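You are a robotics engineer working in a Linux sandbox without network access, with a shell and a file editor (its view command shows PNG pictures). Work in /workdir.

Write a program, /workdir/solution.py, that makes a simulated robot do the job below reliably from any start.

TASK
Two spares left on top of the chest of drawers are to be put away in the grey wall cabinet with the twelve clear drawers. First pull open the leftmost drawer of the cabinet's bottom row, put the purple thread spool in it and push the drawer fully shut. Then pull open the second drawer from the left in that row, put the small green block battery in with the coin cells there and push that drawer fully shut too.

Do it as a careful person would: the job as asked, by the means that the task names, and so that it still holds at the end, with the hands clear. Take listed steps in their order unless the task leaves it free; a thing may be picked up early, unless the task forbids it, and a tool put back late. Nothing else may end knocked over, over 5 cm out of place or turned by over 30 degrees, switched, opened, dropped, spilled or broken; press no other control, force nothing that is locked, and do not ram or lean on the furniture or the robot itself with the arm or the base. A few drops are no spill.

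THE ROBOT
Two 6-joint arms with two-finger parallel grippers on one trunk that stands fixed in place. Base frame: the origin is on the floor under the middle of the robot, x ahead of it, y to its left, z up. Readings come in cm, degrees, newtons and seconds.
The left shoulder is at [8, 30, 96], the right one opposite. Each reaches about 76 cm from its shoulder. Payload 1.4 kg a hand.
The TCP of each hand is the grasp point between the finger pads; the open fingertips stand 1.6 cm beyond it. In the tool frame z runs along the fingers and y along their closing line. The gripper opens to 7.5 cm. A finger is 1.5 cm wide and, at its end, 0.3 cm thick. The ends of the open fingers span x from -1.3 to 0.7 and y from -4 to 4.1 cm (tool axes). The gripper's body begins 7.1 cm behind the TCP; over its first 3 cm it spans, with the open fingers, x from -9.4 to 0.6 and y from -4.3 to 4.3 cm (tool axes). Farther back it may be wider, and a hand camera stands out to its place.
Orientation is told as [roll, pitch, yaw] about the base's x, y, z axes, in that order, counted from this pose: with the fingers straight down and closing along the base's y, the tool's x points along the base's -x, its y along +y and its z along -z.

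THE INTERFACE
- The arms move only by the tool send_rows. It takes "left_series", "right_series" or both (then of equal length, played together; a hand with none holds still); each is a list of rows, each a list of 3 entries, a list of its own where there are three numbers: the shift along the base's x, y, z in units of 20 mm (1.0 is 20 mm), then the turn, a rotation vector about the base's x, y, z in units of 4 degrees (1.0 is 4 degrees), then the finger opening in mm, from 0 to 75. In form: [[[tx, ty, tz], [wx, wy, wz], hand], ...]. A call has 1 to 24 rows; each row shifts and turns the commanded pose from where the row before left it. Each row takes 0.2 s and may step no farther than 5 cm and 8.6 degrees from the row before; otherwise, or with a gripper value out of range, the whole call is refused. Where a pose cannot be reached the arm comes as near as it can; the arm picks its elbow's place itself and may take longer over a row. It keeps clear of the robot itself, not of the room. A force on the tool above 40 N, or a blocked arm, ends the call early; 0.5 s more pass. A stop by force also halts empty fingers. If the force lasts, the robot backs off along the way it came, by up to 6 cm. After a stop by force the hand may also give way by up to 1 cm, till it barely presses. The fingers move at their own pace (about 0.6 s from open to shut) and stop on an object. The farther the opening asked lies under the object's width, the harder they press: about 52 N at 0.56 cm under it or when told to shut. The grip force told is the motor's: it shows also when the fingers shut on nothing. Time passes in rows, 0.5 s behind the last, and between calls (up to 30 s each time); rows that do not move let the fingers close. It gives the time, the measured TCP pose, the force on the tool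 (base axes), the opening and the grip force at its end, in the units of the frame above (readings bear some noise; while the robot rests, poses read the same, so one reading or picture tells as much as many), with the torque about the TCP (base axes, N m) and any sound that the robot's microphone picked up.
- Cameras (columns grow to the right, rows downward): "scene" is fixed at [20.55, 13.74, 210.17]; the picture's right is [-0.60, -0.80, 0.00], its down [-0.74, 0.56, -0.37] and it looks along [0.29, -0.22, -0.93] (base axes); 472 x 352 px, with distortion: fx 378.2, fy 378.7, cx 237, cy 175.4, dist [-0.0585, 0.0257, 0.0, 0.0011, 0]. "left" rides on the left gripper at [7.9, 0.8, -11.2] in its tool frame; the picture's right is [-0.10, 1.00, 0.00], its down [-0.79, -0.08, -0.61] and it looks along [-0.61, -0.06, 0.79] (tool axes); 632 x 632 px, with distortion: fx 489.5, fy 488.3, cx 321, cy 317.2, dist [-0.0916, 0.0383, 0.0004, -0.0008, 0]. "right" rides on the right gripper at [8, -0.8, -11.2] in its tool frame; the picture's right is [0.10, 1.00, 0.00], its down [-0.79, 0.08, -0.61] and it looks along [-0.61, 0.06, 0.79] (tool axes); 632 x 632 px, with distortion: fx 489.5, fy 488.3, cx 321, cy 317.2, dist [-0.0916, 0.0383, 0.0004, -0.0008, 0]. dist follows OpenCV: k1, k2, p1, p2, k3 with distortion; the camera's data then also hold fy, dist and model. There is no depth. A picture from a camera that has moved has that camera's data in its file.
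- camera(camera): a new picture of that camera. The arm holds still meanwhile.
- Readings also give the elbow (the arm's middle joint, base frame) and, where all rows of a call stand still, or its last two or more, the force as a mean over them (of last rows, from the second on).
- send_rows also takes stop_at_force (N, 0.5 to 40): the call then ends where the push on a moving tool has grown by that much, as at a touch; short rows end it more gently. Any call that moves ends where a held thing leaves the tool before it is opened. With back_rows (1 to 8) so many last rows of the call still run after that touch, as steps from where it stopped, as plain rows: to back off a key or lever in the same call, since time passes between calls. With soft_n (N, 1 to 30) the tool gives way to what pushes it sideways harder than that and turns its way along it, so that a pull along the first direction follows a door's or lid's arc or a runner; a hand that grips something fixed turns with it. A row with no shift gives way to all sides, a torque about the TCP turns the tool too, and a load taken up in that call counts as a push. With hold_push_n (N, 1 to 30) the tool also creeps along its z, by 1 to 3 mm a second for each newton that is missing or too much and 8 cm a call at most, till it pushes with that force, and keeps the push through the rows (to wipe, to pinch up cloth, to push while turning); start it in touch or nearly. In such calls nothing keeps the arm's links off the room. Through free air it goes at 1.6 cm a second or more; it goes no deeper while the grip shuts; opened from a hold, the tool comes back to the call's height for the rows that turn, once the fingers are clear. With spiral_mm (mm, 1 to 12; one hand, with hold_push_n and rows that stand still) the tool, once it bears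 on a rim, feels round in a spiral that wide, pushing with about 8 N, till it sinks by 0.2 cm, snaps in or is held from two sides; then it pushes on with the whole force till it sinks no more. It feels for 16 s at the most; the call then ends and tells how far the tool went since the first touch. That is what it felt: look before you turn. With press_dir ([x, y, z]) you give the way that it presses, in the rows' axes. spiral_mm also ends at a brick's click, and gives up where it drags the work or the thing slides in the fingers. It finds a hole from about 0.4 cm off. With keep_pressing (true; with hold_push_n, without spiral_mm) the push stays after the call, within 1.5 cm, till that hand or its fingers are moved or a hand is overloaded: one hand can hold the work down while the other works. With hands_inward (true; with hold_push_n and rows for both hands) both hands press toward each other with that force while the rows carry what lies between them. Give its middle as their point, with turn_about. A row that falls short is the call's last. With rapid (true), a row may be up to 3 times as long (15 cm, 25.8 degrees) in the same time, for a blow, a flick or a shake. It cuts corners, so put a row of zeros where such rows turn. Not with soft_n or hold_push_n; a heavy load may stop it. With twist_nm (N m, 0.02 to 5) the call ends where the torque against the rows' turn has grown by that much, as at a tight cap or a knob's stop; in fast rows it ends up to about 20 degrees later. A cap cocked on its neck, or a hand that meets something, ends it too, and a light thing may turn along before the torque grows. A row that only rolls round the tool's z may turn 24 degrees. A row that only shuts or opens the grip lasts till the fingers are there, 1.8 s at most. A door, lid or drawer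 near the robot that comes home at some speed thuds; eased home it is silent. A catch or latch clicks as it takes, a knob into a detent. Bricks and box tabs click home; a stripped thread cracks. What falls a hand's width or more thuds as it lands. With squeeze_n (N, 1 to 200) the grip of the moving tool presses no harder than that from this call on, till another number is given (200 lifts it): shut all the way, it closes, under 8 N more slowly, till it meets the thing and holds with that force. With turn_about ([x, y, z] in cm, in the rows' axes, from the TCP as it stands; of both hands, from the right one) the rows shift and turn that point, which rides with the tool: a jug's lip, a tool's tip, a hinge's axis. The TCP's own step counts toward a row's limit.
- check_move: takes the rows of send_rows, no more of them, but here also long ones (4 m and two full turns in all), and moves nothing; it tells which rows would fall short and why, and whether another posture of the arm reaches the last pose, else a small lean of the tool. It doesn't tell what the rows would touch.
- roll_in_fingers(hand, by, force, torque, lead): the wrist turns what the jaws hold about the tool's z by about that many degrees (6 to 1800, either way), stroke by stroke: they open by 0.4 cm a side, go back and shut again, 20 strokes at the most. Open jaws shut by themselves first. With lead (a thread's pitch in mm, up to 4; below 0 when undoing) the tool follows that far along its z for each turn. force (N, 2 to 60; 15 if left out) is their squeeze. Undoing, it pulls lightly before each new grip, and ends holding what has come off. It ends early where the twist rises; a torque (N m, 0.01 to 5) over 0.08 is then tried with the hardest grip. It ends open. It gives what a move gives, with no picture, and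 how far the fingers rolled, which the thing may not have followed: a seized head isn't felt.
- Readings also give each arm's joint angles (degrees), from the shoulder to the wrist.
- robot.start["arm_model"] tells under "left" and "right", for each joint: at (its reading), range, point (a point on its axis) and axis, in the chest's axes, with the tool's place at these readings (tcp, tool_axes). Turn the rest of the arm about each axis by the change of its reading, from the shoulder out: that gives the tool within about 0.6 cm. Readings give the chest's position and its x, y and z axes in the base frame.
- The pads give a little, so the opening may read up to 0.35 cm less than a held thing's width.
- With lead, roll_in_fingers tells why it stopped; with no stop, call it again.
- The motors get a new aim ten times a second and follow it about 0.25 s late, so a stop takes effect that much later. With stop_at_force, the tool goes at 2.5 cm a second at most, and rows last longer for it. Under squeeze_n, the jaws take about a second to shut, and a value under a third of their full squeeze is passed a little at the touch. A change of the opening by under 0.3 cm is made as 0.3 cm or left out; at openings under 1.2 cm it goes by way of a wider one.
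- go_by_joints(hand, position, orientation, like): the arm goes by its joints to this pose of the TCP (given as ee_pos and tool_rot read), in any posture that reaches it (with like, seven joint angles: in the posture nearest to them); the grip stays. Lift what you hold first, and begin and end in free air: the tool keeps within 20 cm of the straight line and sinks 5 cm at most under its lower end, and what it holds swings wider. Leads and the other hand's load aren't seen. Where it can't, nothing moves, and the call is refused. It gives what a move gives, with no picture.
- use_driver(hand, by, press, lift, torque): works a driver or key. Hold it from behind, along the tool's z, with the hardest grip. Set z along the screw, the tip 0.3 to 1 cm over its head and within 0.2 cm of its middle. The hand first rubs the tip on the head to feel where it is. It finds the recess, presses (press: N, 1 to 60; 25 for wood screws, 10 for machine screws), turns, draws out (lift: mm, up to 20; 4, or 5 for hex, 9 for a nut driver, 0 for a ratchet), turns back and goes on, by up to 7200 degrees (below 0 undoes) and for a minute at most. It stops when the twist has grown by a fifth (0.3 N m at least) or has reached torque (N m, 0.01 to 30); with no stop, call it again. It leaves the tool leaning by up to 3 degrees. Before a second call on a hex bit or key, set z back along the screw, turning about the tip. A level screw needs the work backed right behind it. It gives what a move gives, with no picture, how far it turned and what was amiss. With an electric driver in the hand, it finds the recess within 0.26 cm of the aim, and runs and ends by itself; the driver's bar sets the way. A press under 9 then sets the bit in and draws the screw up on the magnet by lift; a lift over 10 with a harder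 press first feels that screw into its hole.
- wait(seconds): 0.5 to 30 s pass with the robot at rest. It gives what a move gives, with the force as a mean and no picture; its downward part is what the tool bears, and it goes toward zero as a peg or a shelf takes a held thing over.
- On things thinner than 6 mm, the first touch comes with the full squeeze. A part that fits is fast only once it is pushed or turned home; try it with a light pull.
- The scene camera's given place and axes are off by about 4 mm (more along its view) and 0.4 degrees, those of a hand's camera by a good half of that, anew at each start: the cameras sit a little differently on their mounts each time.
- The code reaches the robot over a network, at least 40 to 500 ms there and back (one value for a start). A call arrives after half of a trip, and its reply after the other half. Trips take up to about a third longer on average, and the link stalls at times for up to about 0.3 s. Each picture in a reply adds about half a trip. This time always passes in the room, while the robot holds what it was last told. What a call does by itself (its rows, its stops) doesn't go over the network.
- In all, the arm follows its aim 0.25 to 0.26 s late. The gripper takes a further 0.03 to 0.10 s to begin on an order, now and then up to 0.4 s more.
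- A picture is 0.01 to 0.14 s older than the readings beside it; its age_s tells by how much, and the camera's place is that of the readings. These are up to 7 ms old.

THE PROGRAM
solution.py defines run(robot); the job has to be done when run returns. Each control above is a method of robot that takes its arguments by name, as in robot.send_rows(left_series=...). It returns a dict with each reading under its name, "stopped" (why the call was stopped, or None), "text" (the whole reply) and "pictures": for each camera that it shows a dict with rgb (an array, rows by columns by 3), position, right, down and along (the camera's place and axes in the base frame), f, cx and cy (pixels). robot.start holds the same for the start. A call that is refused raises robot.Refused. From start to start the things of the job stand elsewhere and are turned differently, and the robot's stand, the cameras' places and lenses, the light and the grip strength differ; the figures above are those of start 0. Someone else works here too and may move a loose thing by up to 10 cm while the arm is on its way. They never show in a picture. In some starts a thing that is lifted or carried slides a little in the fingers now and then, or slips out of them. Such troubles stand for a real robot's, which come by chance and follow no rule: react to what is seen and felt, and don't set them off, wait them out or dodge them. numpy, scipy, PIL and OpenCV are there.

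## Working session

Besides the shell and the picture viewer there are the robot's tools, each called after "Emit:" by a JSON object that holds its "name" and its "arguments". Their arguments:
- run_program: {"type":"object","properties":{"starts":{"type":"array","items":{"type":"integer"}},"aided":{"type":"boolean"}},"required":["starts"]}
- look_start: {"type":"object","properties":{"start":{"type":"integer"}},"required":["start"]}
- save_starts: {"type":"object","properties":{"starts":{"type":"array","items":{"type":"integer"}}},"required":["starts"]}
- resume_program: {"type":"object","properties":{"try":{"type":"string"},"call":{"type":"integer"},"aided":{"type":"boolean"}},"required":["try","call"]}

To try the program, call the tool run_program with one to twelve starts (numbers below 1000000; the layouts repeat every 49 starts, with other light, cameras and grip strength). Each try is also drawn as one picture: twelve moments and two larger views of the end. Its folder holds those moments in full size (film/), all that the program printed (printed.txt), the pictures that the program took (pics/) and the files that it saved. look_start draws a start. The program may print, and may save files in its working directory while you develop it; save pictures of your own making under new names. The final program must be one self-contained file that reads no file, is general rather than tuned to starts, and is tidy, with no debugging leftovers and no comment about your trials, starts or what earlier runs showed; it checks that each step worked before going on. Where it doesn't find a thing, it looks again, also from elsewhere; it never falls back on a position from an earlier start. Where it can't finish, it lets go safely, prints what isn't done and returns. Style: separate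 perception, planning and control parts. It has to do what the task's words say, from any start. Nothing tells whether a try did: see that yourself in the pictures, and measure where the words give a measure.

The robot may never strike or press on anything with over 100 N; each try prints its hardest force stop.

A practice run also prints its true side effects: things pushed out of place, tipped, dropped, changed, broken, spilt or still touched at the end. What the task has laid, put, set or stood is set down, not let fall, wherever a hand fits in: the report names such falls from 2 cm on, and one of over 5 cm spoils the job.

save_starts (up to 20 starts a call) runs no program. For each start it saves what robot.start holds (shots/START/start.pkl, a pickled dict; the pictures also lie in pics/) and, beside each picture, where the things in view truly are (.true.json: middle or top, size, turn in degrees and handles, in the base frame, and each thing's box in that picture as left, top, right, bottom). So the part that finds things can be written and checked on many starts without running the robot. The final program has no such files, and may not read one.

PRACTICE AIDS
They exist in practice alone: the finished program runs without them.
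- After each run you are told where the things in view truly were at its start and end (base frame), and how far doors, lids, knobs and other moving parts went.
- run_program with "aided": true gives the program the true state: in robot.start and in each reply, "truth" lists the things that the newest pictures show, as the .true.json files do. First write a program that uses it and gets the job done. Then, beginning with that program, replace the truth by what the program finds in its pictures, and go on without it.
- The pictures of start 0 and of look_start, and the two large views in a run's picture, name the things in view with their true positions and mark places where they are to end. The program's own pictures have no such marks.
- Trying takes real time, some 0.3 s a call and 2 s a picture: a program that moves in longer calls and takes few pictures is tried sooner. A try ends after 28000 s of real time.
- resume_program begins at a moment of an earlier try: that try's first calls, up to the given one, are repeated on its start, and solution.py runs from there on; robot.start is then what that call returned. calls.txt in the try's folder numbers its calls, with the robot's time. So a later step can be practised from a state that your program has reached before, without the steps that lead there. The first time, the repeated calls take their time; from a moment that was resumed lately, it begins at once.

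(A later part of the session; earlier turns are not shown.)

```bash
cd /workdir && ls && cat build.sh && wc -l src/* && cat src/a_geometry.py
```

```text
__pycache__
build.sh
dev
old
pics
runs
shots
solution.py
src
start0
#!/bin/sh
# build.sh [dev]
cd /workdir; cat src/a_geometry.py src/b_cabinet.py src/c_items.py src/d_planning.py src/e_control.py src/f_task.py > solution.py
[ "$1" = dev ] && cat dev/tail.py >> solution.py
python -c "import solution"
  185 src/a_geometry.py
  272 src/b_cabinet.py
  224 src/c_items.py
  335 src/d_planning.py
  196 src/e_control.py
  385 src/f_task.py
 1597 total
from collections import namedtuple
from itertools import chain

import cv2
import numpy as np
from scipy import ndimage
from scipy.spatial.transform import Rotation


# ======================================================================================
# Geometry: poses (4 x 4, cm), cameras and the arms' kinematics
# ======================================================================================

FINGERS_DOWN = np.diag([-1.0, 1.0, -1.0])
UP = np.array([0.0, 0.0, 1.0])


def pose(position=(0, 0, 0), rotation=None):
    T = np.eye(4)
    T[:3, 3] = position
    if rotation is not None:
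        T[:3, :3] = rotation
    return T


def inverse(T):
    return pose(-T[:3, :3].T @ T[:3, 3], T[:3, :3].T)


def apply(T, points):
    return np.asarray(points, float) @ T[:3, :3].T + T[:3, 3]


def shifted(T, shift):
    return pose(T[:3, 3] + shift, T[:3, :3])


def turn(vector):
    """The rotation matrix of a rotation vector in degrees."""
    return cv2.Rodrigues(np.radians(np.asarray(vector, float)))[0]


def turn_of(R):
    return Rotation.from_matrix(R).as_rotvec(degrees=True)


def unit(v):
    return np.asarray(v, float) / np.linalg.norm(v)


def wrap(angle, period=360.0):
    return (angle + period / 2) % period - period / 2


def aim(dip, heading=0.0, roll=0.0):
    """Tool axes with the fingers `dip` degrees under the level, rolled about themselves."""
    return turn([0, 0, heading]) @ turn([0, dip - 90, 0]) @ FINGERS_DOWN @ turn([0, 0, roll])


def between(A, B, share):
    R = turn(share * turn_of(B[:3, :3] @ A[:3, :3].T)) @ A[:3, :3]
    return pose(A[:3, 3] + share * (B[:3, 3] - A[:3, 3]), R)


def apart(A, B):
    """The distance (cm) and the angle (degrees) between two poses."""
    return (np.linalg.norm(B[:3, 3] - A[:3, 3]),
            np.linalg.norm(turn_of(B[:3, :3] @ A[:3, :3].T)))


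def line_of_poses(A, B, step, step_turn):
    distance, angle = apart(A, B)
    n = int(max(1, np.ceil(distance / step), np.ceil(angle / step_turn)))
    return [between(A, B, (i + 1) / n) for i in range(n)]


class View:
    """A picture with its lens and the pose of its camera."""

    def __init__(self, picture):
        self.rgb = np.ascontiguousarray(picture["rgb"], np.uint8)
        self.focal = np.array([picture["f"], picture.get("fy", picture["f"])], float)
        self.centre = np.array([picture["cx"], picture["cy"]], float)
        self.dist = np.array(picture.get("dist", np.zeros(5)), float)
        axes = np.column_stack([picture["right"], picture["down"], picture["along"]])
        self.told = pose(picture["position"], Rotation.from_matrix(axes).as_matrix())
        self.pose = self.told
        self.free = np.ones(self.rgb.shape[:2], bool)
        self.soft = cv2.GaussianBlur(self.rgb.astype(np.float32), (0, 0), 0.7)
        self.log_grey = np.log(self.soft.mean(axis=2) + 6.0)

    def project(self, points, camera=None):
        """Pixels of points; those behind or far beside the lens land outside the picture."""
        local = apply(inverse(self.pose if camera is None else camera), points)
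        depth = np.maximum(local[..., 2], 1e-3)
        x, y = np.clip(local[..., 0] / depth, -2, 2), np.clip(local[..., 1] / depth, -2, 2)
        k1, k2, p1, p2, k3 = self.dist
        r2 = np.minimum(x * x + y * y, 1.5)
        radial = 1 + r2 * (k1 + r2 * (k2 + r2 * k3))
        u = x * radial + 2 * p1 * x * y + p2 * (r2 + 2 * x * x)
        v = y * radial + p1 * (r2 + 2 * y * y) + 2 * p2 * x * y
        return np.stack([u, v], -1) * self.focal + self.centre

    def rays(self, pixels):
        pixels = np.asarray(pixels, float)
        plain = ((pixels - self.centre) / self.focal).reshape(-1, 1, 2)
        xy = cv2.undistortPoints(plain, np.eye(3), self.dist)[:, 0]
        rays = np.column_stack([xy, np.ones(len(xy))]) @ self.pose[:3, :3].T
        rays /= np.linalg.norm(rays, axis=1, keepdims=True)
        return rays.reshape(pixels.shape[:-1] + (3,))

    def on_level(self, pixels, height):
        rays = self.rays(pixels)
        return self.pose[:3, 3] + rays * ((height - self.pose[2, 3]) / rays[..., 2:])

    def sample(self, image, pixels):
        return ndimage.map_coordinates(image, [pixels[..., 1], pixels[..., 0]], order=1,
                                       mode="nearest")

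    def shows(self, pixels):
        """Which pixels lie in the picture and are not behind the gripper."""
        rows, columns = self.free.shape
        u, v = np.rint(pixels[..., 0]).astype(int), np.rint(pixels[..., 1]).astype(int)
        inside = (u >= 1) & (u < columns - 1) & (v >= 1) & (v < rows - 1)
        return inside & self.free[np.clip(v, 0, rows - 1), np.clip(u, 0, columns - 1)]


class Kinematics:
    """One arm: a turntable, three pitch joints, a wrist yaw and a roll."""

    MOVING = [0, 1, 3, 4, 5, 6]

    def __init__(self, model, chest):
        pick = lambda key: np.array(model[key], float)[self.MOVING]
        self.at, self.range = pick("at"), pick("range")
        self.points = apply(chest, pick("point"))
        self.axes = np.array([unit(a) for a in pick("axis")]) @ chest[:3, :3].T
        tool_axes = Rotation.from_matrix(np.array(model["tool_axes"]).T).as_matrix()
        self.tool = chest @ pose(model["tcp"], tool_axes)
        self.side = -np.sign(self.axes[0, 2])
        tool, points, _ = self.forward([0, 0, 90, 0, 90, 0])
        self.foot = points[0, :2]
        self.shoulder = np.array([points[1, 0] - points[0, 0], points[1, 2]])
        upper, fore = points[2] - points[1], points[3] - points[2]
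        self.upper, self.fore = np.linalg.norm(upper), np.linalg.norm(fore)
        self.crook = np.degrees(np.arctan2(fore[2], fore[0]))
        self.neck = points[4, 0] - points[3, 0]
        self.wrist = apply(inverse(tool), [points[4, 0], points[3, 1], points[3, 2]])

    def forward(self, angles):
        """The tool's pose, with a point on each joint's axis and these axes."""
        T, points, axes = np.eye(4), [], []
        for point, axis, angle in zip(self.points, self.axes, np.asarray(angles) - self.at):
            points.append(apply(T, point))
            axes.append(T[:3, :3] @ axis)
            R = turn(axis * angle)
            T = T @ pose(point - R @ point, R)
        return T @ self.tool, np.array(points), np.array(axes)

    def bearing(self, point):
        return np.degrees(np.arctan2(point[1] - self.foot[1], point[0] - self.foot[0]))

    def solve(self, T, spare=0.5, margin=3.0):
        """Joint angles for a tool pose, or None if it lacks `spare` cm or `margin` degrees."""
        wrist = apply(T, self.wrist)
        out = np.append(unit(wrist[:2] - self.foot), 0.0)
        across = np.cross(UP, out)
        z = T[:3, 2]
        neck = unit([z @ out, z[2]])
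        reach = np.array([(wrist[:2] - self.foot) @ out[:2], wrist[2]])
        reach = reach - self.neck * neck - self.shoulder
        span = np.linalg.norm(reach)
        if not 8.0 < span < self.upper + self.fore - spare:
            return None
        lean = np.arccos((self.upper ** 2 + span ** 2 - self.fore ** 2) / (2 * self.upper * span))
        bend = np.arccos((span ** 2 - self.upper ** 2 - self.fore ** 2) / (2 * self.upper * self.fore))
        shoulder = np.degrees(np.arctan2(*reach) - lean)
        elbow = np.degrees(bend) + self.crook
        pitch = wrap(np.degrees(np.arctan2(*neck)) - shoulder - elbow)
        under = neck[1] * out - neck[0] * UP
        roll = np.degrees(np.arctan2(-T[:3, 1] @ under, T[:3, 0] @ under))
        angles = np.array([-self.side * np.degrees(np.arctan2(out[1], out[0])), shoulder, elbow, pitch,
                           90 + self.side * np.degrees(np.arcsin(z @ across)), -self.side * roll])
        inside = (angles > self.range[:, 0] + margin) & (angles < self.range[:, 1] - margin)
        return angles if inside.all() else None
```

```bash
cd /workdir && cat src/b_cabinet.py src/c_items.py
```

```text
# ======================================================================================
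# Perception: fitting a model's edges to a picture
# ======================================================================================

def nudged(T, change):
    """A pose turned about its origin by change[:3] degrees and shifted by change[3:] cm."""
    return pose(T[:3, 3] + change[3:], turn(change[:3]) @ T[:3, :3])


def change_between(A, B):
    return np.concatenate([turn_of(B[:3, :3] @ A[:3, :3].T), B[:3, 3] - A[:3, 3]])


def saturate(value, half):
    return value ** 2 / (value ** 2 + half ** 2)


def ramp(value, low, high):
    return np.clip((value - low) / (high - low), 0, 1)


def strongest_peaks(offsets, strengths, size, count=6):
    filled = np.nan_to_num(strengths)
    peaks = np.where(filled == ndimage.maximum_filter1d(filled, size, axis=1), filled, 0)
    order = np.argsort(-peaks, axis=1)[:, :count]
    return offsets[order], np.take_along_axis(peaks, order, 1)


def fit_to_peaks(places, worth, J, starts, away, slack, widths):
    """Finds pose changes under which each model point (a row of J) meets one of its peaks.

    The window in which peaks count narrows through `widths`. `away` is the present pose's
    distance from the expected one and `slack` what is allowed of it. For each of the `starts`
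    this gives the change, the points' offsets under it and their support."""
    prior = np.diag(1 / np.asarray(slack, float) ** 2)
    support = lambda guess, width: worth * np.exp(-0.5 * ((places - guess[..., None]) / width) ** 2)
    guess = starts
    for width in widths:
        votes = support(guess, width)
        chosen = places[np.arange(len(places)), votes.argmax(-1)]
        weights = votes.max(-1) / width ** 2
        normal = np.einsum("sn,ni,nj->sij", weights, J, J) + prior
        change = np.linalg.solve(normal, ((weights * chosen) @ J - prior @ away)[..., None])[..., 0]
        guess = change @ J.T
    return change, guess, support(guess, 1.7 * widths[-1]).max(-1)


class Edges:
    """Colour profiles across the outline of a model that has the pose T.

    offsets: how far out the samples lie (cm); step: the change of colour at each; inner and
    outer: the colours on its two sides; J: how the outline moves out with the pose."""

    def __init__(self, view, points, directions, T, reach):
        pixels = view.project(apply(T, points))
        along = view.project(apply(T, points + 0.05 * directions)) - pixels
        along /= np.linalg.norm(along, axis=1, keepdims=True) + 1e-9
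        out = along[:, ::-1] * [1, -1]
        out *= np.where(np.sum(out * (pixels - pixels.mean(0)), axis=1, keepdims=True) < 0, -1, 1)
        self.scale = view.focal[0] / max(apply(inverse(view.pose), T[:3, 3])[2], 5.0)
        n = int(np.ceil(2 * reach * self.scale)) + 8
        steps = np.arange(-n, n + 1) / 2
        line = pixels[:, None] + steps[None, :, None] * out[:, None]
        grid = line[:, :, None] + np.linspace(-0.12, 0.12, 4)[:, None] * self.scale * along[:, None, None]
        colour = np.stack([view.sample(view.soft[..., c], grid).mean(2) for c in range(3)], -1)
        before, after = colour[:, 6:-10], colour[:, 10:-6]
        self.step = np.linalg.norm(before - after, axis=2) / (np.linalg.norm(before + after, axis=2) / 2 + 25)
        smooth = ndimage.uniform_filter1d(colour, 5, axis=1)
        self.inner, self.outer = smooth[:, 2:-14], smooth[:, 14:-2]
        self.offsets, self.shown = steps[8:-8] / self.scale, view.shows(line[:, 8:-8])
        self.in_view = view.shows(pixels) & view.shows(pixels - 4 * out)
        moves = [view.project(apply(nudged(T, 0.01 * e), points)) - pixels for e in np.eye(6)]
        self.J = np.sum(np.array(moves) * out, axis=2).T / (0.01 * self.scale)


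# ======================================================================================
# Perception: the robot's own fingers, which tell how a hand's camera sits on its mount
# Points are in the tool's frame, with y counted outward from the finger's inner face.
# ======================================================================================

FINGER_EDGES = np.array([[[0.8, 0.16, 1.3], [0.8, 0.64, -1.38], [0.8, 1.9, -4.4]],
                         [[0.2, -0.1, 1.55], [-1.29, -0.12, 0.04], [-4.08, 0.08, -3.0]]])
FINGER_HULL = np.array([[0.9, 0, 1.5], [0.9, 0.3, 1.5], [-0.4, 0, 1.6], [0.9, 0.9, -1.3], [-5.0, 0, -4.5],
                        [1.2, 0, -7.0], [1.2, 3.0, -6.0], [1.2, 3.0, -7.5], [-5.0, 0, -7.5]])
RAIL_HULL = np.array([[0.7, -9, -6.1], [0.7, 9, -6.1], [0.7, 9, -11], [0.7, -9, -11]])


def gripper_mask(view, tool, gap):
    """Which pixels of a hand's picture the gripper leaves free."""
    hidden = np.zeros(view.free.shape, np.uint8)
    finger = FINGER_HULL + [0, gap / 2, 0]
    for part in (finger, finger * [1, -1, 1], RAIL_HULL):
        pixels = view.project(apply(tool, part)).astype(np.float32)
        cv2.fillConvexPoly(hidden, np.rint(cv2.convexHull(pixels)).astype(np.int32), 1)
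    return cv2.dilate(hidden, np.ones((9, 9), np.uint8)) == 0


def finger_outline(gap):
    points, directions = [], []
    for side in ([1, 1, 1], [1, -1, 1]):
        for edge in (FINGER_EDGES + [0, gap / 2, 0]) * side:
            for a, b in zip(edge, edge[1:]):
                points += [a + share * (b - a) for share in np.linspace(0.12, 0.88, 8)]
                directions += [unit(b - a)] * 8
    return np.array(points), np.array(directions)


def mount_error(views):
    """Where the tool truly is in its supposed frame, from one hand's pictures; None if unclear."""
    T, slack = np.eye(4), [0.25] * 3 + [0.25] * 3
    for reach in (0.8, 0.3, 0.15):
        edges = [Edges(view, *finger_outline(view.gap), view.tool @ T, reach) for view in views]
        size = min(len(each.offsets) for each in edges)
        trim = lambda values: values[..., (values.shape[-1] - size) // 2:][..., :size]
        strength = np.mean([saturate(trim(each.step), 0.07) for each in edges], axis=0)
        places, worth = strongest_peaks(trim(edges[0].offsets), strength, 7)
        J = edges[0].J @ np.kron(np.eye(2), views[0].tool[:3, :3])
        starts = np.array([[0, y, z] for y in (-1, 0, 1) for z in (-1, 0, 1)]) * reach / 2.5 @ J[:, 3:].T
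        change, _, votes = fit_to_peaks(places, worth, J, starts, change_between(np.eye(4), T), slack,
                                        np.geomspace(reach / 4, 0.025, 8))
        best = votes.sum(1).argmax()
        T = nudged(T, change[best])
    return T if np.mean(votes[best] > 0.2) > 0.5 else None


# ======================================================================================
# Perception: the cabinet
# Its frame: the origin lies on the front, where the bottom left cell's lower left bars
# cross; x points into the cabinet, y to the left, z up.
# ======================================================================================

COLUMNS, ROWS = 4, 3
CELL_WIDTH, CELL_HEIGHT = 9.7, 9.73
BAR, OUTER_BAR = 0.45, 0.8


def bar_pieces():
    """Short pieces of the front's bars: middles, directions along and across, and widths."""
    pieces = []
    thick = (OUTER_BAR - BAR) / 2
    shares = (0.2, 0.5, 0.8)
    for j in range(COLUMNS + 1):
        edge = (j == 0) - (j == COLUMNS)
        for z in (CELL_HEIGHT * (k + s) for k in range(ROWS) for s in shares):
            pieces.append([0, edge * thick - CELL_WIDTH * j, z, 0, 0, 1, 0, 1, 0, OUTER_BAR if edge else BAR])
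    for k in range(ROWS + 1):
        edge = k == ROWS
        for y in (-CELL_WIDTH * (j + s) for j in range(COLUMNS) for s in shares):
            pieces.append([0, y, edge * thick + CELL_HEIGHT * k, 0, 1, 0, 0, 0, 1, OUTER_BAR if edge else BAR])
    pieces = np.array(pieces)
    return pieces[:, :3], pieces[:, 3:6], pieces[:, 6:9], pieces[:, 9]


BAR_MIDDLES, BAR_ALONG, BAR_ACROSS, BAR_WIDTHS = bar_pieces()
PROFILE_STEP = 0.04


def across_profiles(view, camera, middles, along, across, offsets, length):
    """Brightness across short straight pieces, as logarithms; NaN where it can't be seen."""
    spread = np.linspace(-length / 2, length / 2, 7)
    points = (middles[:, None, None] + offsets[None, :, None, None] * across[:, None, None]
              + spread[None, None, :, None] * along[:, None, None])
    pixels = view.project(points, camera)
    profiles = view.sample(view.log_grey, pixels).mean(axis=2)
    return np.where(view.shows(pixels).all(axis=2), profiles, np.nan)


def bar_strengths(view, camera, reach):
    """How much each piece's surroundings look like a bright bar, at offsets across it."""
    pad = int(0.7 / PROFILE_STEP)
    n = int(reach / PROFILE_STEP)
    offsets = np.arange(-n - pad, n + pad + 1) * PROFILE_STEP
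    profiles = across_profiles(view, camera, BAR_MIDDLES, BAR_ALONG, BAR_ACROSS, offsets, 2.2)
    light = np.exp(profiles)
    slope = np.zeros_like(light)
    slope[:, 2:-2] = (light[:, 4:] - light[:, :-4]) / (light[:, 4:] + light[:, :-4]) * 2
    index = np.arange(pad, pad + 2 * n + 1)
    half = np.rint(BAR_WIDTHS / 2 / PROFILE_STEP).astype(int)[:, None]
    rise = np.take_along_axis(slope, index - half, 1)
    fall = -np.take_along_axis(slope, index + half, 1)
    y, z = BAR_MIDDLES[:, 1], BAR_MIDDLES[:, 2]
    rise = np.where(((y < -COLUMNS * CELL_WIDTH) | (z == 0))[:, None], np.abs(rise), rise)
    fall = np.where(((y > 0) | (z > ROWS * CELL_HEIGHT))[:, None], np.abs(fall), fall)
    return offsets[index], np.sqrt(np.maximum(rise, 0) * np.maximum(fall, 0))


def bar_sensitivity(camera):
    """How far each piece seems to move across itself for each unit of `nudged`."""
    def seeming(change):
        moved = nudged(camera, change)
        rays = (BAR_MIDDLES - moved[:3, 3]) @ moved[:3, :3] @ camera[:3, :3].T
        hits = camera[:3, 3] - rays * (camera[0, 3] / rays[:, :1])
        return np.sum((hits - BAR_MIDDLES) * BAR_ACROSS, axis=1)
    return np.column_stack([seeming(0.01 * e) / 0.01 for e in np.eye(6)])


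def match_bars(view, camera, expected, slack, reach, seeds, window):
    """One linearised fit of the bars: the camera, its score, the pieces found and those in view."""
    offsets, strengths = bar_strengths(view, camera, reach)
    places, peaks = strongest_peaks(offsets, strengths, 9)
    away = change_between(expected, camera)
    starts = np.array([BAR_ACROSS @ [0, y, z] for y in seeds for z in seeds])
    change, guess, votes = fit_to_peaks(places, saturate(peaks, 0.12), bar_sensitivity(camera), starts,
                                        away, slack, np.geomspace(window, 0.07, 10))
    index = np.clip(np.rint((guess - offsets[0]) / PROFILE_STEP).astype(int), 0, len(offsets) - 1)
    in_view = np.isfinite(strengths[np.arange(len(places)), index])
    scores = (votes - 0.25 * in_view).sum(1) - 0.25 * np.sum(((change + away) / slack) ** 2, axis=1)
    best = scores.argmax()
    return nudged(camera, change[best]), scores[best], votes[best] > 0.3, in_view[best]


class CabinetFit:
    """Where a picture's camera stands in the cabinet's frame, found from the front's bars."""

    def __init__(self, view, expected, slack_turn, slack_shift, reach):
        slack = np.array([slack_turn] * 3 + [slack_shift] * 3)
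        seeds = np.linspace(-1, 1, 2 * int(reach / 1.5) + 1) * (reach - 1.0) * (reach >= 1.5)
        camera = match_bars(view, expected, expected, slack, reach + 1.0, seeds, 0.7)[0]
        for near, window in ((1.2, 0.3), (0.5, 0.12), (0.4, 0.1)):
            camera, score, agree, in_view = match_bars(view, camera, expected, slack, near, [0.0], window)
        self.camera, self.score = camera, score
        self.count, self.share = agree.sum(), agree.sum() / max(in_view.sum(), 1)
        J = bar_sensitivity(camera)[agree]
        self.spread = np.linalg.inv(J.T @ J / 0.06 ** 2 + np.diag(1 / slack ** 2))
        upright = agree & (BAR_ACROSS[:, 1] == 1)
        self.lines = (len(set(BAR_MIDDLES[upright, 1])), len(set(BAR_MIDDLES[agree & ~upright, 2])))

    def sound(self):
        return self.count >= 9 and self.share >= 0.5 and min(self.lines) >= 2


def find_cabinet(view):
    """Searches the wall ahead for the cabinet. Gives the best fit, or None if it isn't sound."""
    guesses = [(x, y, z) for x in (58, 66) for y in range(-8, 27, 6) for z in (107, 113, 119)]
    best = max((CabinetFit(view, inverse(pose(guess)) @ view.pose, 3, 3, 4) for guess in guesses),
               key=lambda fit: fit.score)
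    return best if best.sound() and best.count >= 40 else None


class Calibration:
    """The cabinet's pose and the offsets of the arms' joints, refined by each picture of it."""

    JOINTS = {"left": slice(4, 10), "right": slice(10, 16)}
    MODEL_ERROR = np.diag([0.35] * 3 + [0.15] * 3) ** 2

    def __init__(self):
        self.state = np.array([0.0] * 4 + [0, -0.4, 1.0, 0, 0, 0] * 2)
        self.spread = np.diag([3.0, 3, 3, 1] + [0.8, 0.8, 1.0, 1.5, 2, 3] * 2) ** 2
        self.known = False

    @property
    def cabinet(self):
        return pose(self.state[:3], turn([0, 0, self.state[3]]))

    def offsets(self, name):
        return self.state[self.JOINTS[name]]

    def begin(self, position):
        self.state[:3], self.known = position, True

    def update(self, name, kinematics, view, fit):
        tool, points, axes = kinematics.forward(view.angles + self.offsets(name))
        camera = tool @ view.mount
        effect = lambda axis, point: np.append(axis, np.radians(np.cross(axis, camera[:3, 3] - point)))
        H = np.zeros((6, 16))
        H[3:, :3], H[:, 3] = -np.eye(3), -effect(UP, self.state[:3])
        H[:, self.JOINTS[name]] = np.column_stack(list(map(effect, axes, points)))
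        gain = self.spread @ H.T @ np.linalg.inv(H @ self.spread @ H.T + fit.spread + self.MODEL_ERROR)
        self.state = self.state + gain @ change_between(camera, self.cabinet @ fit.camera)
        self.spread = (np.eye(16) - gain @ H) @ self.spread


# ======================================================================================
# Perception: the two spares
# A spare's frame lies in the middle of its body, with z along its length.
# ======================================================================================

def hues(rgb):
    """How much greener than red, and how much bluer than green, colours are."""
    logs = np.log(np.asarray(rgb, np.float32) + 5.0)
    return logs[..., 1] - logs[..., 0], logs[..., 2] - logs[..., 1]


def lying(heading, roll=0.0):
    return turn([0, 0, heading]) @ turn([0, 90, 0]) @ turn([0, 0, roll])


class Spool:
    name = "thread spool"
    half = np.array([1.4, 1.4, 2.15])
    thread, chamfer, flange = (1.25, 1.38), (1.05, 1.53), (1.4, 1.82)  # circles: radius, height
    round = True
    levels = (0.12, 0.3)
    like_surroundings = 0.0

    @staticmethod
    def tint(rgb):
        green, blue = hues(rgb)
        return np.minimum(blue, 0.1 - 1.5 * green)

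    @staticmethod
    def postures():
        return [np.eye(3)] + [lying(heading) for heading in range(0, 180, 30)]

    def outline(self, eye):
        """Points and directions of the purple part's outline as seen from `eye`."""
        facing, distance = np.arctan2(eye[1], eye[0]), max(np.hypot(*eye[:2]), 1.5)
        radius, length = self.thread
        hidden = abs(eye[2]) / distance * np.sqrt(self.flange[0] ** 2 - radius ** 2)
        span = np.linspace(0.1 - length, np.clip(self.flange[1] - hidden, 0, length) - 0.1, 12)
        points, directions = [], []
        for sign in (-1, 1):
            angle = facing + sign * np.arccos(radius / distance)
            for z in span * np.copysign(1, eye[2]):
                points.append([radius * np.cos(angle), radius * np.sin(angle), z])
                directions.append(UP)
            slope = lambda circle: (circle[1] - sign * eye[2]) / (distance - circle[0])
            end = min(max(self.thread, self.chamfer, key=slope), self.flange, key=slope)
            for angle in facing + np.arcsin(np.linspace(-0.9, 0.9, 10) / end[0]):
                points.append([end[0] * np.cos(angle), end[0] * np.sin(angle), sign * end[1]])
                directions.append([-np.sin(angle), np.cos(angle), 0])
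        return np.array(points), np.array(directions)


class Battery:
    name = "block battery"
    half = np.array([1.3, 0.875, 2.25])
    edge_radius = 0.15
    round = False
    levels = (0.05, 0.15, 0.3, 0.45)
    like_surroundings = 0.35

    @staticmethod
    def tint(rgb):
        green, blue = hues(rgb)
        return np.minimum(green + 0.05, -2 * blue)

    @staticmethod
    def postures():
        return ([turn([0, 0, yaw]) for yaw in range(0, 180, 30)]
                + [lying(heading, roll) for heading in range(0, 180, 30) for roll in (0, 90)])

    def outline(self, eye):
        """Points and directions of the body's outline as seen from `eye`."""
        core = self.half - self.edge_radius
        points, directions = [], []
        for axis in range(3):
            a, b = (axis + 1) % 3, (axis + 2) % 3
            for sign_a, sign_b in ((-1, -1), (-1, 1), (1, -1), (1, 1)):
                if (sign_a * eye[a] > core[a]) == (sign_b * eye[b] > core[b]):
                    continue
                corner, direction = np.zeros(3), np.eye(3)[axis]
                corner[a], corner[b] = sign_a * core[a], sign_b * core[b]
                out = unit(np.cross(direction, eye - corner))
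                out *= np.sign(out @ corner)
                for share in np.linspace(-0.85, 0.85, int(6 * self.half[axis])):
                    points.append(corner + self.edge_radius * out + share * core[axis] * direction)
                    directions.append(direction)
        return np.array(points), np.array(directions)


def outline_peaks(view, shape, T, reach):
    """The edges of the spare's colour near its outline, with their offsets (cm) and worth."""
    edges = Edges(view, *shape.outline(apply(inverse(T), view.pose[:3, 3])), T, reach)
    inside, outside = shape.tint(edges.inner), shape.tint(edges.outer)
    distinct = np.maximum(ramp(inside - outside, 0.03, 0.25), shape.like_surroundings)
    weights = ramp(inside, -0.02, 0.15) * distinct * edges.shown
    index, steps = strongest_peaks(np.arange(len(edges.offsets)), edges.step, 5, 8)
    places, weights = edges.offsets[index], np.take_along_axis(weights, index, 1)
    close = np.abs(places[:, :, None] - places[:, None]) < 0.25
    rival = np.max((steps * weights)[:, None] * close, axis=2)
    return edges, places, saturate(steps, 0.07) * weights * ramp(steps * weights / (rival + 1e-6), 0.1, 0.6)


class SpareFit:
    """A spare's pose in one picture, from a guess and the slack (degrees, cm) that it has."""

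    def __init__(self, view, shape, guess, slack, reach=0.9):
        T = guess
        for near in (reach, reach / 2, 0.25, 0.2):
            edges, places, worth = outline_peaks(view, shape, T, near)
            J, in_view, fine = edges.J, edges.in_view, max(0.035, 0.8 / edges.scale)
            starts = np.zeros((1, len(J)))
            if near == reach:
                across = [0.5 * reach * (a * view.pose[:3, 0] + b * view.pose[:3, 1])
                          for a in (-1, 0, 1) for b in (-1, 0, 1)]
                starts = np.array(across) @ J[:, 3:].T
            change, _, votes = fit_to_peaks(places, worth, J, starts, change_between(guess, T), slack,
                                            np.geomspace(max(near / 2.5, fine), fine, 6))
            best = votes.sum(1).argmax()
            T = nudged(T, np.clip(change[best], -25, 25))
        self.pose = T
        self.seen = in_view.mean()
        self.score = votes[best][in_view].sum() / max(in_view.sum(), 0.6 * len(in_view))


def half_extent(shape, R, direction):
    """How far a spare with these axes reaches from its middle along a direction."""
    local = np.abs(direction @ R)
    return shape.half[2] * local[2] + shape.half[0] * np.hypot(*local[:2]) if shape.round else shape.half @ local


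def coloured_patches(view, shape, height):
    """Where patches of the spare's colour and about its size would lie at this height."""
    tint = shape.tint(cv2.GaussianBlur(view.soft, (0, 0), 1.2))
    pixels = []
    for level in shape.levels:
        mask = cv2.morphologyEx(((tint > level) & view.free).astype(np.uint8), cv2.MORPH_OPEN, np.ones((3, 3)))
        _, _, stats, middles = cv2.connectedComponentsWithStats(mask)
        for area, middle in zip(stats[1:, cv2.CC_STAT_AREA], middles[1:]):
            if view.rays(middle)[2] > -0.05:
                continue
            depth = apply(inverse(view.pose), view.on_level(middle, height))[2]
            scale = view.focal[0] / depth
            if 1.5 < area / scale ** 2 < 25 and all(np.linalg.norm(middle - p) > 0.5 * scale for p in pixels):
                pixels.append(middle)
    return pixels


def find_spare(view, shape, top, allowed=lambda place: True, height_slack=0.7):
    """The best fit of a spare that stands or lies on a surface at height `top`, or None."""
    fits = []
    for pixel in coloured_patches(view, shape, top + 2):
        if not allowed(view.on_level(pixel, top + 2)):
            continue
        for R in shape.postures():
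            guess = pose(view.on_level(pixel, top + half_extent(shape, R, UP)), R)
            fits.append(SpareFit(view, shape, guess, [1, 1, 25, 3, 3, height_slack]))
    return max(fits, key=lambda fit: fit.score, default=None)


def gained_colour(before, after, shape, corners):
    return True


# ======================================================================================
# Perception: the things that stand near the spares and have to be left alone
# ======================================================================================

def ring(radius, height):
    angles = np.radians(np.arange(0, 360, 45))
    return np.column_stack([radius * np.cos(angles), radius * np.sin(angles), np.full(8, height)])


class BatteryBox:
    hull = np.array([[x, y, z] for x in (-7.0, 7.0) for y in (-5.5, 5.5) for z in (0.0, 8.0)])
    yaws = (0, 45, 90, 135)
    half, radius = np.array([7.0, 5.5, 4.0]), 0.0

    @staticmethod
    def likeness(rgb):
        green, blue = hues(rgb)
        return ramp(green, -0.15, 0.08) * ramp(-blue, 0.08, 0.25)


class SprayBottle:
    hull = np.vstack([ring(3.3, 0.0), ring(3.3, 8.0), ring(1.2, 15.0)])
    yaws = (0,)
    half, radius = np.array([0.0, 0.0, 9.5]), 4.5

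    @staticmethod
    def likeness(rgb):
        green, blue = hues(rgb)
        return ramp(-green, 0.1, 0.3) * ramp(-blue, 0.5, 0.8)


def find_bystander(views, kind, middle):
    """The pose of the foot, near `middle`, at which a thing's outline best covers its colour."""
    shrink = 4
    maps = []
    for view in views:
        area = (shrink * np.linalg.norm(view.pose[:3, 3] - middle) / view.focal[0]) ** 2
        worth = (2 * kind.likeness(view.soft) - 1) * ramp(view.soft.max(axis=2), 8, 30) * view.free
        maps.append(area * cv2.resize(worth, None, fx=1 / shrink, fy=1 / shrink, interpolation=cv2.INTER_AREA))
    placed = lambda guess: pose(middle + [guess[0], guess[1], 0], turn([0, 0, guess[2]]))

    def cover(guess):
        total, corners = 0.0, apply(placed(guess), kind.hull)
        for view, worth in zip(views, maps):
            pixels = (view.project(corners) + 0.5) / shrink - 0.5
            inside = np.zeros(worth.shape, np.uint8)
            cv2.fillConvexPoly(inside, cv2.convexHull(np.rint(16 * pixels).astype(np.int32)), 1, shift=4)
            total += worth[inside > 0].sum()
        return total

    def climb(guess):
        for step in (2.0, 2.0, 1.0, 1.0, 1.0, 0.5, 0.5, 0.25):
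            moves = [(x, y, yaw) for x in (0, -1, 1) for y in (0, -1, 1) for yaw in (0, -6, 6)[:len(kind.yaws)]]
            guess = max((guess + step * np.array(move) for move in moves), key=cover)
        return guess

    x, y, _ = max(((x, y, 90) for x in range(-16, 17, 4) for y in range(-36, 37, 4)), key=cover)
    best = max((climb(np.array([x, y, yaw], float)) for yaw in kind.yaws), key=cover)
    return placed(best) if cover(best) > 30 else None
```

```bash
cd /workdir && cat src/d_planning.py
```

```text
# ======================================================================================
# Planning: what is known of the room, and free ways through it
# A drawer's frame is the cabinet's, moved to the drawer's middle line and out with it.
# ======================================================================================

TOP_HEIGHT = 86.0
TRAVEL = 12.5
TAB = np.array([-0.8, 0.0, 5.33])
INNER_FACE, INNER_HALF_WIDTH, FLOOR, RIM = 0.35, 4.15, 0.93, 9.1

FINGER_CORNER = np.array([0.8, 0.0, 1.35])
FINGER_END = np.array([0.5, 0.0, 1.6])
FINGER_BALLS = np.array([[0.35, 0.15, 1.0, 0.55], [-0.1, 0.25, 0.0, 0.9], [-0.2, 0.5, -1.6, 1.0],
                         [-1.7, 0.4, -1.6, 0.9], [-0.5, 1.0, -3.6, 1.3], [-3.0, 1.0, -3.8, 1.4],
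                         [-0.6, 1.3, -5.8, 1.5], [-4.0, 1.3, -5.8, 1.6]])
HAND_BALLS = np.array([[x, y, -8.5, 1.9] for x in (-1.0, -4.4, -7.8) for y in (-4.0, 0.0, 4.0)]
                      + [[-4.4, 0, z, 3.2] for z in (-11.5, -15.0, -18.0)]
                      + [[8.1, y, -11.8, 1.6] for y in (-0.8, 0.8)] + [[x, 0, -12.5, 1.4] for x in (1, 4.5)])


class Solid:
    """A box with rounded edges."""

    def __init__(self, T, half, radius=0.0):
        self.into, self.half, self.radius = inverse(T), np.asarray(half, float), radius

    @staticmethod
    def spanning(T, low, high):
        return Solid(T @ pose(np.add(low, high) / 2), np.subtract(high, low) / 2)

    def distance(self, points):
        beyond = np.abs(apply(self.into, points)) - self.half
        return np.linalg.norm(np.maximum(beyond, 0), axis=-1) + np.minimum(beyond.max(-1), 0) - self.radius


class Layout:
    """Where the cabinet, its drawers, the spares and the things beside them are."""

    def __init__(self, calibration):
        self.calibration = calibration
        self.travel = [0.0] * COLUMNS
        self.bystanders, self.spares = {}, {}

    @property
    def cabinet(self):
        return self.calibration.cabinet

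    def on_top(self, x, y):
        """The point of the top under a place that is given in the cabinet's frame."""
        return np.append(apply(self.cabinet, [x, y, 0.0])[:2], TOP_HEIGHT)

    def may_hold_spare(self, place):
        """Whether a place lies on the top and outside the box."""
        x, y, _ = apply(inverse(self.cabinet), place)
        box = self.bystanders.get(BatteryBox)
        in_box = box is not None and np.all(np.abs(apply(inverse(box), place)[:2]) < BatteryBox.half[:2])
        return -40 < x < 8 and -50 < y < 35 and not in_box

    def drawer(self, column):
        return self.cabinet @ pose([-self.travel[column], -(column + 0.5) * CELL_WIDTH, 0.0])

    def drawer_room(self, column):
        """The corners of the lower half of a drawer's open part."""
        return apply(self.drawer(column), [[x, y, z] for x in (0.0, TRAVEL) for y in (-4.5, 4.5) for z in (0.5, 5.5)])

    def furniture(self):
        """The cabinet, the room under it (which counts as taken), the wall and the open drawers."""
        if not self.calibration.known:
            return []
        width, height = COLUMNS * CELL_WIDTH, ROWS * CELL_HEIGHT
        return ([Solid.spanning(self.cabinet, [-1.7, -width - 0.6, -0.3], [16, 0.6, height + 0.6]),
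                 Solid.spanning(self.cabinet, [-2.3, -width, -40], [16, 0, -5]),
                 Solid.spanning(self.cabinet, [15, -150, -100], [50, 150, 100])]
                + [Solid.spanning(self.drawer(column), [-1.7, -4.5, 0.2], [15, 4.5, RIM])
                   for column in range(COLUMNS) if self.travel[column] > 0])

    def loose_things(self, without=None):
        return ([Solid(T @ pose([0, 0, kind.half[2]]), kind.half, kind.radius) for kind, T in self.bystanders.items()]
                + [Solid(T, shape.half - 0.5, 0.5) for shape, T in self.spares.items() if shape is not without])


def parked_tool(kinematics):
    return pose([27, 32 * kinematics.side, 110], aim(40))


def body_balls(kinematics, angles, gap, load=None):
    """Balls (x, y, z, radius) that cover an arm, its hand and a load (its pose in the tool's frame)."""
    tool, joints, axes = kinematics.forward(angles)
    finger = FINGER_BALLS + [0, gap / 2, 0, 0]
    balls = [finger, finger * [1, -1, 1, 1], HAND_BALLS]
    if load is not None:
        balls.append(np.column_stack([apply(load, [[0, 0, -0.9], [0, 0, 0.9]]), [1.6, 1.6]]))
    balls = np.vstack(balls)
    wrist = apply(tool, kinematics.wrist)
    motor = axes[4] * np.sign(axes[4] @ np.cross(wrist - joints[3], np.cross(UP, wrist - joints[1])))
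    links = np.vstack([np.linspace(joints[1], joints[2], 7)[2:], np.linspace(joints[2], joints[3], 7)[1:],
                       (joints[3] + wrist) / 2, np.linspace(wrist, wrist + 7.0 * motor, 3)])
    return np.vstack([np.column_stack([apply(tool, balls[:, :3]), balls[:, 3]]),
                      np.column_stack([links, np.full(len(links), 3.8)])])


class FreeRoom:
    """Judges and plans an arm's moves, in true joint angles, while the other arm is parked."""

    WANTED, LEAST = 3.0, 0.3

    def __init__(self, kinematics, other, solids, gap, load=None):
        self.kin, self.solids, self.gap, self.load = kinematics, solids, gap, load
        self.other = body_balls(other, other.solve(parked_tool(other)), 7.5)

    def clearances(self, postures, gap=None):
        """The least room round the arm in each posture. Room over the top counts double."""
        balls = np.array([body_balls(self.kin, angles, gap or self.gap, self.load) for angles in postures])
        middles, radii = balls[..., :3], balls[..., 3]
        to_other = np.linalg.norm(middles[:, :, None] - self.other[:, :3], axis=-1) - self.other[:, 3] - 2.0
        distances = np.min([solid.distance(middles) for solid in self.solids] + [to_other.min(-1)], axis=0)
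        return np.minimum(distances - radii, 2 * (middles[..., 2] - radii - TOP_HEIGHT + 0.6)).min(axis=1)

    def clearance_at(self, tools, gap=None):
        """The least room round the arm at these poses; minus infinity if one is out of reach."""
        postures = [self.kin.solve(tool, 1.0, 4.0) for tool in tools]
        return -np.inf if any(angles is None for angles in postures) else self.clearances(postures, gap).min()

    def leg(self, a, b, least):
        """The cost of going straight by the joints; infinite with less room than `least`."""
        length = np.linalg.norm((b - a) * [0.8, 0.8, 0.7, 0.4, 0.3, 0.15])
        clearances = self.clearances(np.linspace(a, b, int(length / 2.0) + 2))
        tightness = np.mean(np.maximum(self.WANTED - clearances, 0) ** 2)
        return length * (1 + 6 * tightness) if clearances.min() > least else np.inf

    def waypoints(self, a, b):
        """Postures above and behind both ends, and in the open room in front of the robot."""
        ends = [self.kin.forward(angles)[0] for angles in (a, b)]
        outward = lambda T: turn([0, 0, self.kin.bearing(T[:3, 3])])[:, 0]
        tools = [shifted(T, up * UP - back * outward(T))
                 for T in ends for back in (0, 6, 12) for up in (0, 6, 12) if back or up]
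        y = 0.4 * (ends[0][1, 3] + ends[1][1, 3]) + 0.2 * self.kin.foot[1]
        tools += [pose([x, y, z], aim(dip, self.kin.bearing([x, y, z])))
                  for x in (28, 35, 42) for z in (102, 110, 118) for dip in (15, 45)]
        return [angles for angles in map(self.kin.solve, tools) if angles is not None]

    def route(self, a, b):
        """The corners of the best way from one posture to another, or None."""
        at_ends = self.clearances([a, b]).min()
        if self.leg(a, b, min(self.WANTED, at_ends) - 0.1) < np.inf:
            return [b]
        least = min(self.LEAST, at_ends - 0.1)
        stops = self.waypoints(a, b)
        first = np.array([self.leg(a, stop, least) for stop in stops])
        last = np.array([self.leg(stop, b, least) for stop in stops])
        options = [(self.leg(a, b, least), [b])]
        options += [(cost + 3, [stop, b]) for cost, stop in zip(first + last, stops)]
        options += [(first[i] + self.leg(stops[i], stops[j], least) + last[j] + 6, [stops[i], stops[j], b])
                    for i in np.argsort(first)[:5] for j in np.argsort(last)[:5]]
        cost, corners = min(options, key=lambda option: option[0])
        return corners if cost < np.inf else None


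def overlooks(kinematics, place):
    """Tool poses from which the hand's camera sees a place on the top closely, the best first."""
    bearing = kinematics.bearing(place)
    return [pose([*place[:2], TOP_HEIGHT + up] - back * turn([0, 0, bearing + aside])[:, 0], aim(58, bearing + aside))
            for back, up in ((10, 15), (15, 16), (20, 20)) for aside in (0, -25, 25)]


# ======================================================================================
# Planning: grasps
# ======================================================================================

def heading_of(direction):
    return np.degrees(np.arctan2(direction[1], direction[0]))


def stands(T):
    return abs(T[2, 2]) > 0.8


def resting(shape, T):
    """The same pose at the height at which the spare rests on the top."""
    return pose([*T[:2, 3], TOP_HEIGHT + half_extent(shape, T[:3, :3], UP)], T[:3, :3])


class Grasp:
    """A grip with the fingers' ends on one end of a spare, so that it hangs far below them."""

    DEPTH, PLAY, STAND_OFF = 1.0, 2.4, 7.0

    def __init__(self, shape, T, dip, heading):
        self.shape, self.dip, self.heading, self.standing = shape, dip, heading, stands(T)
        self.axes = aim(dip, heading)
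        self.width = 2 * half_extent(shape, T[:3, :3], self.axes[:, 1])

    def tool(self, T, back=0.0):
        """The tool's pose for the spare at T, or so far back along the fingers."""
        ahead = turn([0, 0, self.heading])[:, 0]
        height = half_extent(self.shape, T[:3, :3], UP)
        if self.standing:
            corner = (height - self.DEPTH) * UP + (0.9 - 0.018 * self.dip) * ahead
        else:
            corner = max(0.55 - height, -0.8) * UP + (self.shape.half[2] - 1.05) * ahead
        return pose(T[:3, 3] + corner - self.axes @ (FINGER_CORNER + [0, 0, back]), self.axes)

    def lifted(self, T):
        return shifted(self.tool(T, 2.0), 4.0 * UP)

    def cost(self, room, T):
        """Grows with a lack of room round the arm and with a bend of the wrist."""
        tools = [self.tool(T, back) for back in (0.0, 2.0, 4.5, self.STAND_OFF)] + [self.lifted(T)]
        clearance = room.clearance_at(tools, self.width + self.PLAY)
        bend = wrap(self.heading - room.kin.bearing(T[:3, 3]))
        return 1.5 * max(2.5 - clearance, 0) ** 2 + (bend / 45) ** 2 if clearance > -0.3 else np.inf


def grasp_options(kinematics, shape, T):
    bearing = kinematics.bearing(T[:3, 3])
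    if not stands(T):
        headings, dips = heading_of(T[:3, 2]) + np.array([0, 180]), (90, 80, 70, 60)
    else:
        headings = bearing + np.arange(-60, 61, 10) if shape.round else heading_of(T[:3, 0]) + np.arange(0, 360, 90)
        dips = (25, 30, 36, 44, 54, 66, 80)
    return [Grasp(shape, T, dip, heading) for heading in headings for dip in dips]


class Pick:
    """The best grasp of one arm, and whether the spare goes straight to its drawer or by way of
    a better place on the top."""

    DETOUR_COST = 7.5

    def __init__(self, room, errand, T, drawer):
        T = resting(errand.shape, T)
        self.cost, self.grasp, self.direct = np.inf, None, False
        release_costs = {}
        for grasp in grasp_options(room.kin, errand.shape, T):
            cost = grasp.cost(room, T)
            if cost >= self.cost:
                continue
            if grasp.dip not in release_costs:
                held = inverse(grasp.tool(T)) @ T
                release_costs[grasp.dip] = Release(room.kin, drawer, errand, held, grasp.width).cost
            later = min(release_costs[grasp.dip], self.DETOUR_COST)
            if cost + later < self.cost:
                self.cost, self.grasp, self.direct = cost + later, grasp, later < self.DETOUR_COST


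def resting_place(layout, room, grasp, T, next_arm):
    """A free spot for a spare that was taken at T, turned to suit the next arm.

    Gives the spare's pose there and the grasp that goes with it, or None."""
    T, things = resting(grasp.shape, T), layout.loose_things(grasp.shape)
    best, best_cost = None, np.inf
    for spot in (layout.on_top(x, y) for x in (-24, -20, -16) for y in range(-16, 13, 4)):
        elbow_room = min([thing.distance(spot) for thing in things] + [12.0])
        for heading in next_arm.bearing(spot) + np.array([0, -90, 90] if grasp.standing else [0]):
            moved = pose([*spot[:2], T[2, 3]], turn([0, 0, heading - grasp.heading]) @ T[:3, :3])
            there = Grasp(grasp.shape, moved, grasp.dip, heading)
            cost = there.cost(room, moved) - elbow_room
            if elbow_room > 3.5 and cost < best_cost:
                best, best_cost = (moved, there), cost
    return best


# ======================================================================================
# Planning: the way into a drawer
# ======================================================================================

def surface_points(shape):
    if shape.round:
        return np.vstack([ring(shape.half[0], z) for z in (-shape.half[2], shape.half[2])])
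    return np.array([[x, y, z] for x in (-1, 1) for y in (-1, 1) for z in (-1, 1)]) * shape.half


class Release:
    """Where to let a held spare go in an open drawer: as low and as upright as the arm's reach
    and the drawer's rim allow."""

    OPENING, WALL_ROOM, MOST_FALL = 0.9, 0.55, 4.5

    def __init__(self, kinematics, drawer, errand, held, width):
        self.kin, self.drawer, self.held, self.behind = kinematics, drawer, held, errand.behind
        self.points = apply(held, surface_points(errand.shape))
        z = np.arange(FINGER_CORNER[2], -14, -0.2)
        outer = np.interp(-z, -FINGER_EDGES[0, :, 2], FINGER_EDGES[0, :, 1]) + (width + self.OPENING) / 2
        self.underside = np.vstack([np.column_stack([np.full(len(z), FINGER_CORNER[0]), side * outer, z])
                                    for side in (-1, 1)])
        self.cost = np.inf
        for heading in np.linspace(0, kinematics.bearing(drawer[:3, 3]), 5):
            for dip in np.arange(4.0, 36.0):
                tool, fall = self.lowest(aim(dip, heading))
                tilt = np.degrees(np.arccos(min(abs((tool @ held)[2, 2]), 1.0)))
                cost = fall + errand.tilt_cost * tilt
                if cost < self.cost and fall < self.MOST_FALL and self.reaches(tool):
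                    self.cost, self.fall, self.tool, self.dip, self.heading = cost, fall, tool, dip, heading

    def reaches(self, tool):
        return self.kin.solve(self.drawer @ tool, 0.45, 2.0) is not None

    def lowest(self, axes):
        """The tool's lowest pose in the drawer's frame with these axes, and the spare's fall from there."""
        points = self.points @ axes.T
        middle = points.mean(0)
        x = INNER_FACE + max(self.behind - middle[0], self.WALL_ROOM - points[:, 0].min())
        underside = self.underside @ axes.T + [x, -middle[1], 0]
        over_rim = (underside[:, 0] < INNER_FACE) | (np.abs(underside[:, 1]) > INNER_HALF_WIDTH - 0.2)
        z = max(RIM - underside[over_rim, 2].min(), FLOOR - points[:, 2].min())
        return pose([x, -middle[1], z], axes), z + points[:, 2].min() - FLOOR

    def with_foot_at(self, height):
        """The steepest pose in reach that has the spare over its place, with its foot at this height."""
        spot = apply(self.tool, self.held[:3, 3])
        for dip in np.arange(self.dip, -15, -1.0):
            axes = aim(dip, self.heading)
            xy = (spot - axes @ self.held[:3, 3])[:2]
            tool = pose([*xy, height - (self.points @ axes[2]).min()], axes)
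            if self.reaches(tool):
                break
        return tool

    def before_drawer(self, tool):
        ahead = turn([0, 0, self.heading])[:, 0]
        return shifted(tool, -(tool[0, 3] + 7.0) / ahead[0] * ahead)

    def way_in(self):
        """Tool poses from in front of the drawer, over its rim and down to the release."""
        down = [self.with_foot_at(height) for height in np.linspace(RIM + 1.2, FLOOR + self.fall, 7)[:-1]]
        return [self.drawer @ tool for tool in [self.before_drawer(down[0]), *down, self.tool]]

    def way_out(self):
        """Tool poses that take the empty fingers up over the rim and back."""
        raised = shifted(self.tool, 0.8 * UP)
        back = np.clip((RIM + 2.3 - raised[2, 3]) / np.sin(np.radians(self.dip)), 0.5, raised[0, 3] + 2.0)
        over_rim = raised @ pose([0, 0, -back])
        return [self.drawer @ tool for tool in (raised, over_rim, self.before_drawer(over_rim))]
```

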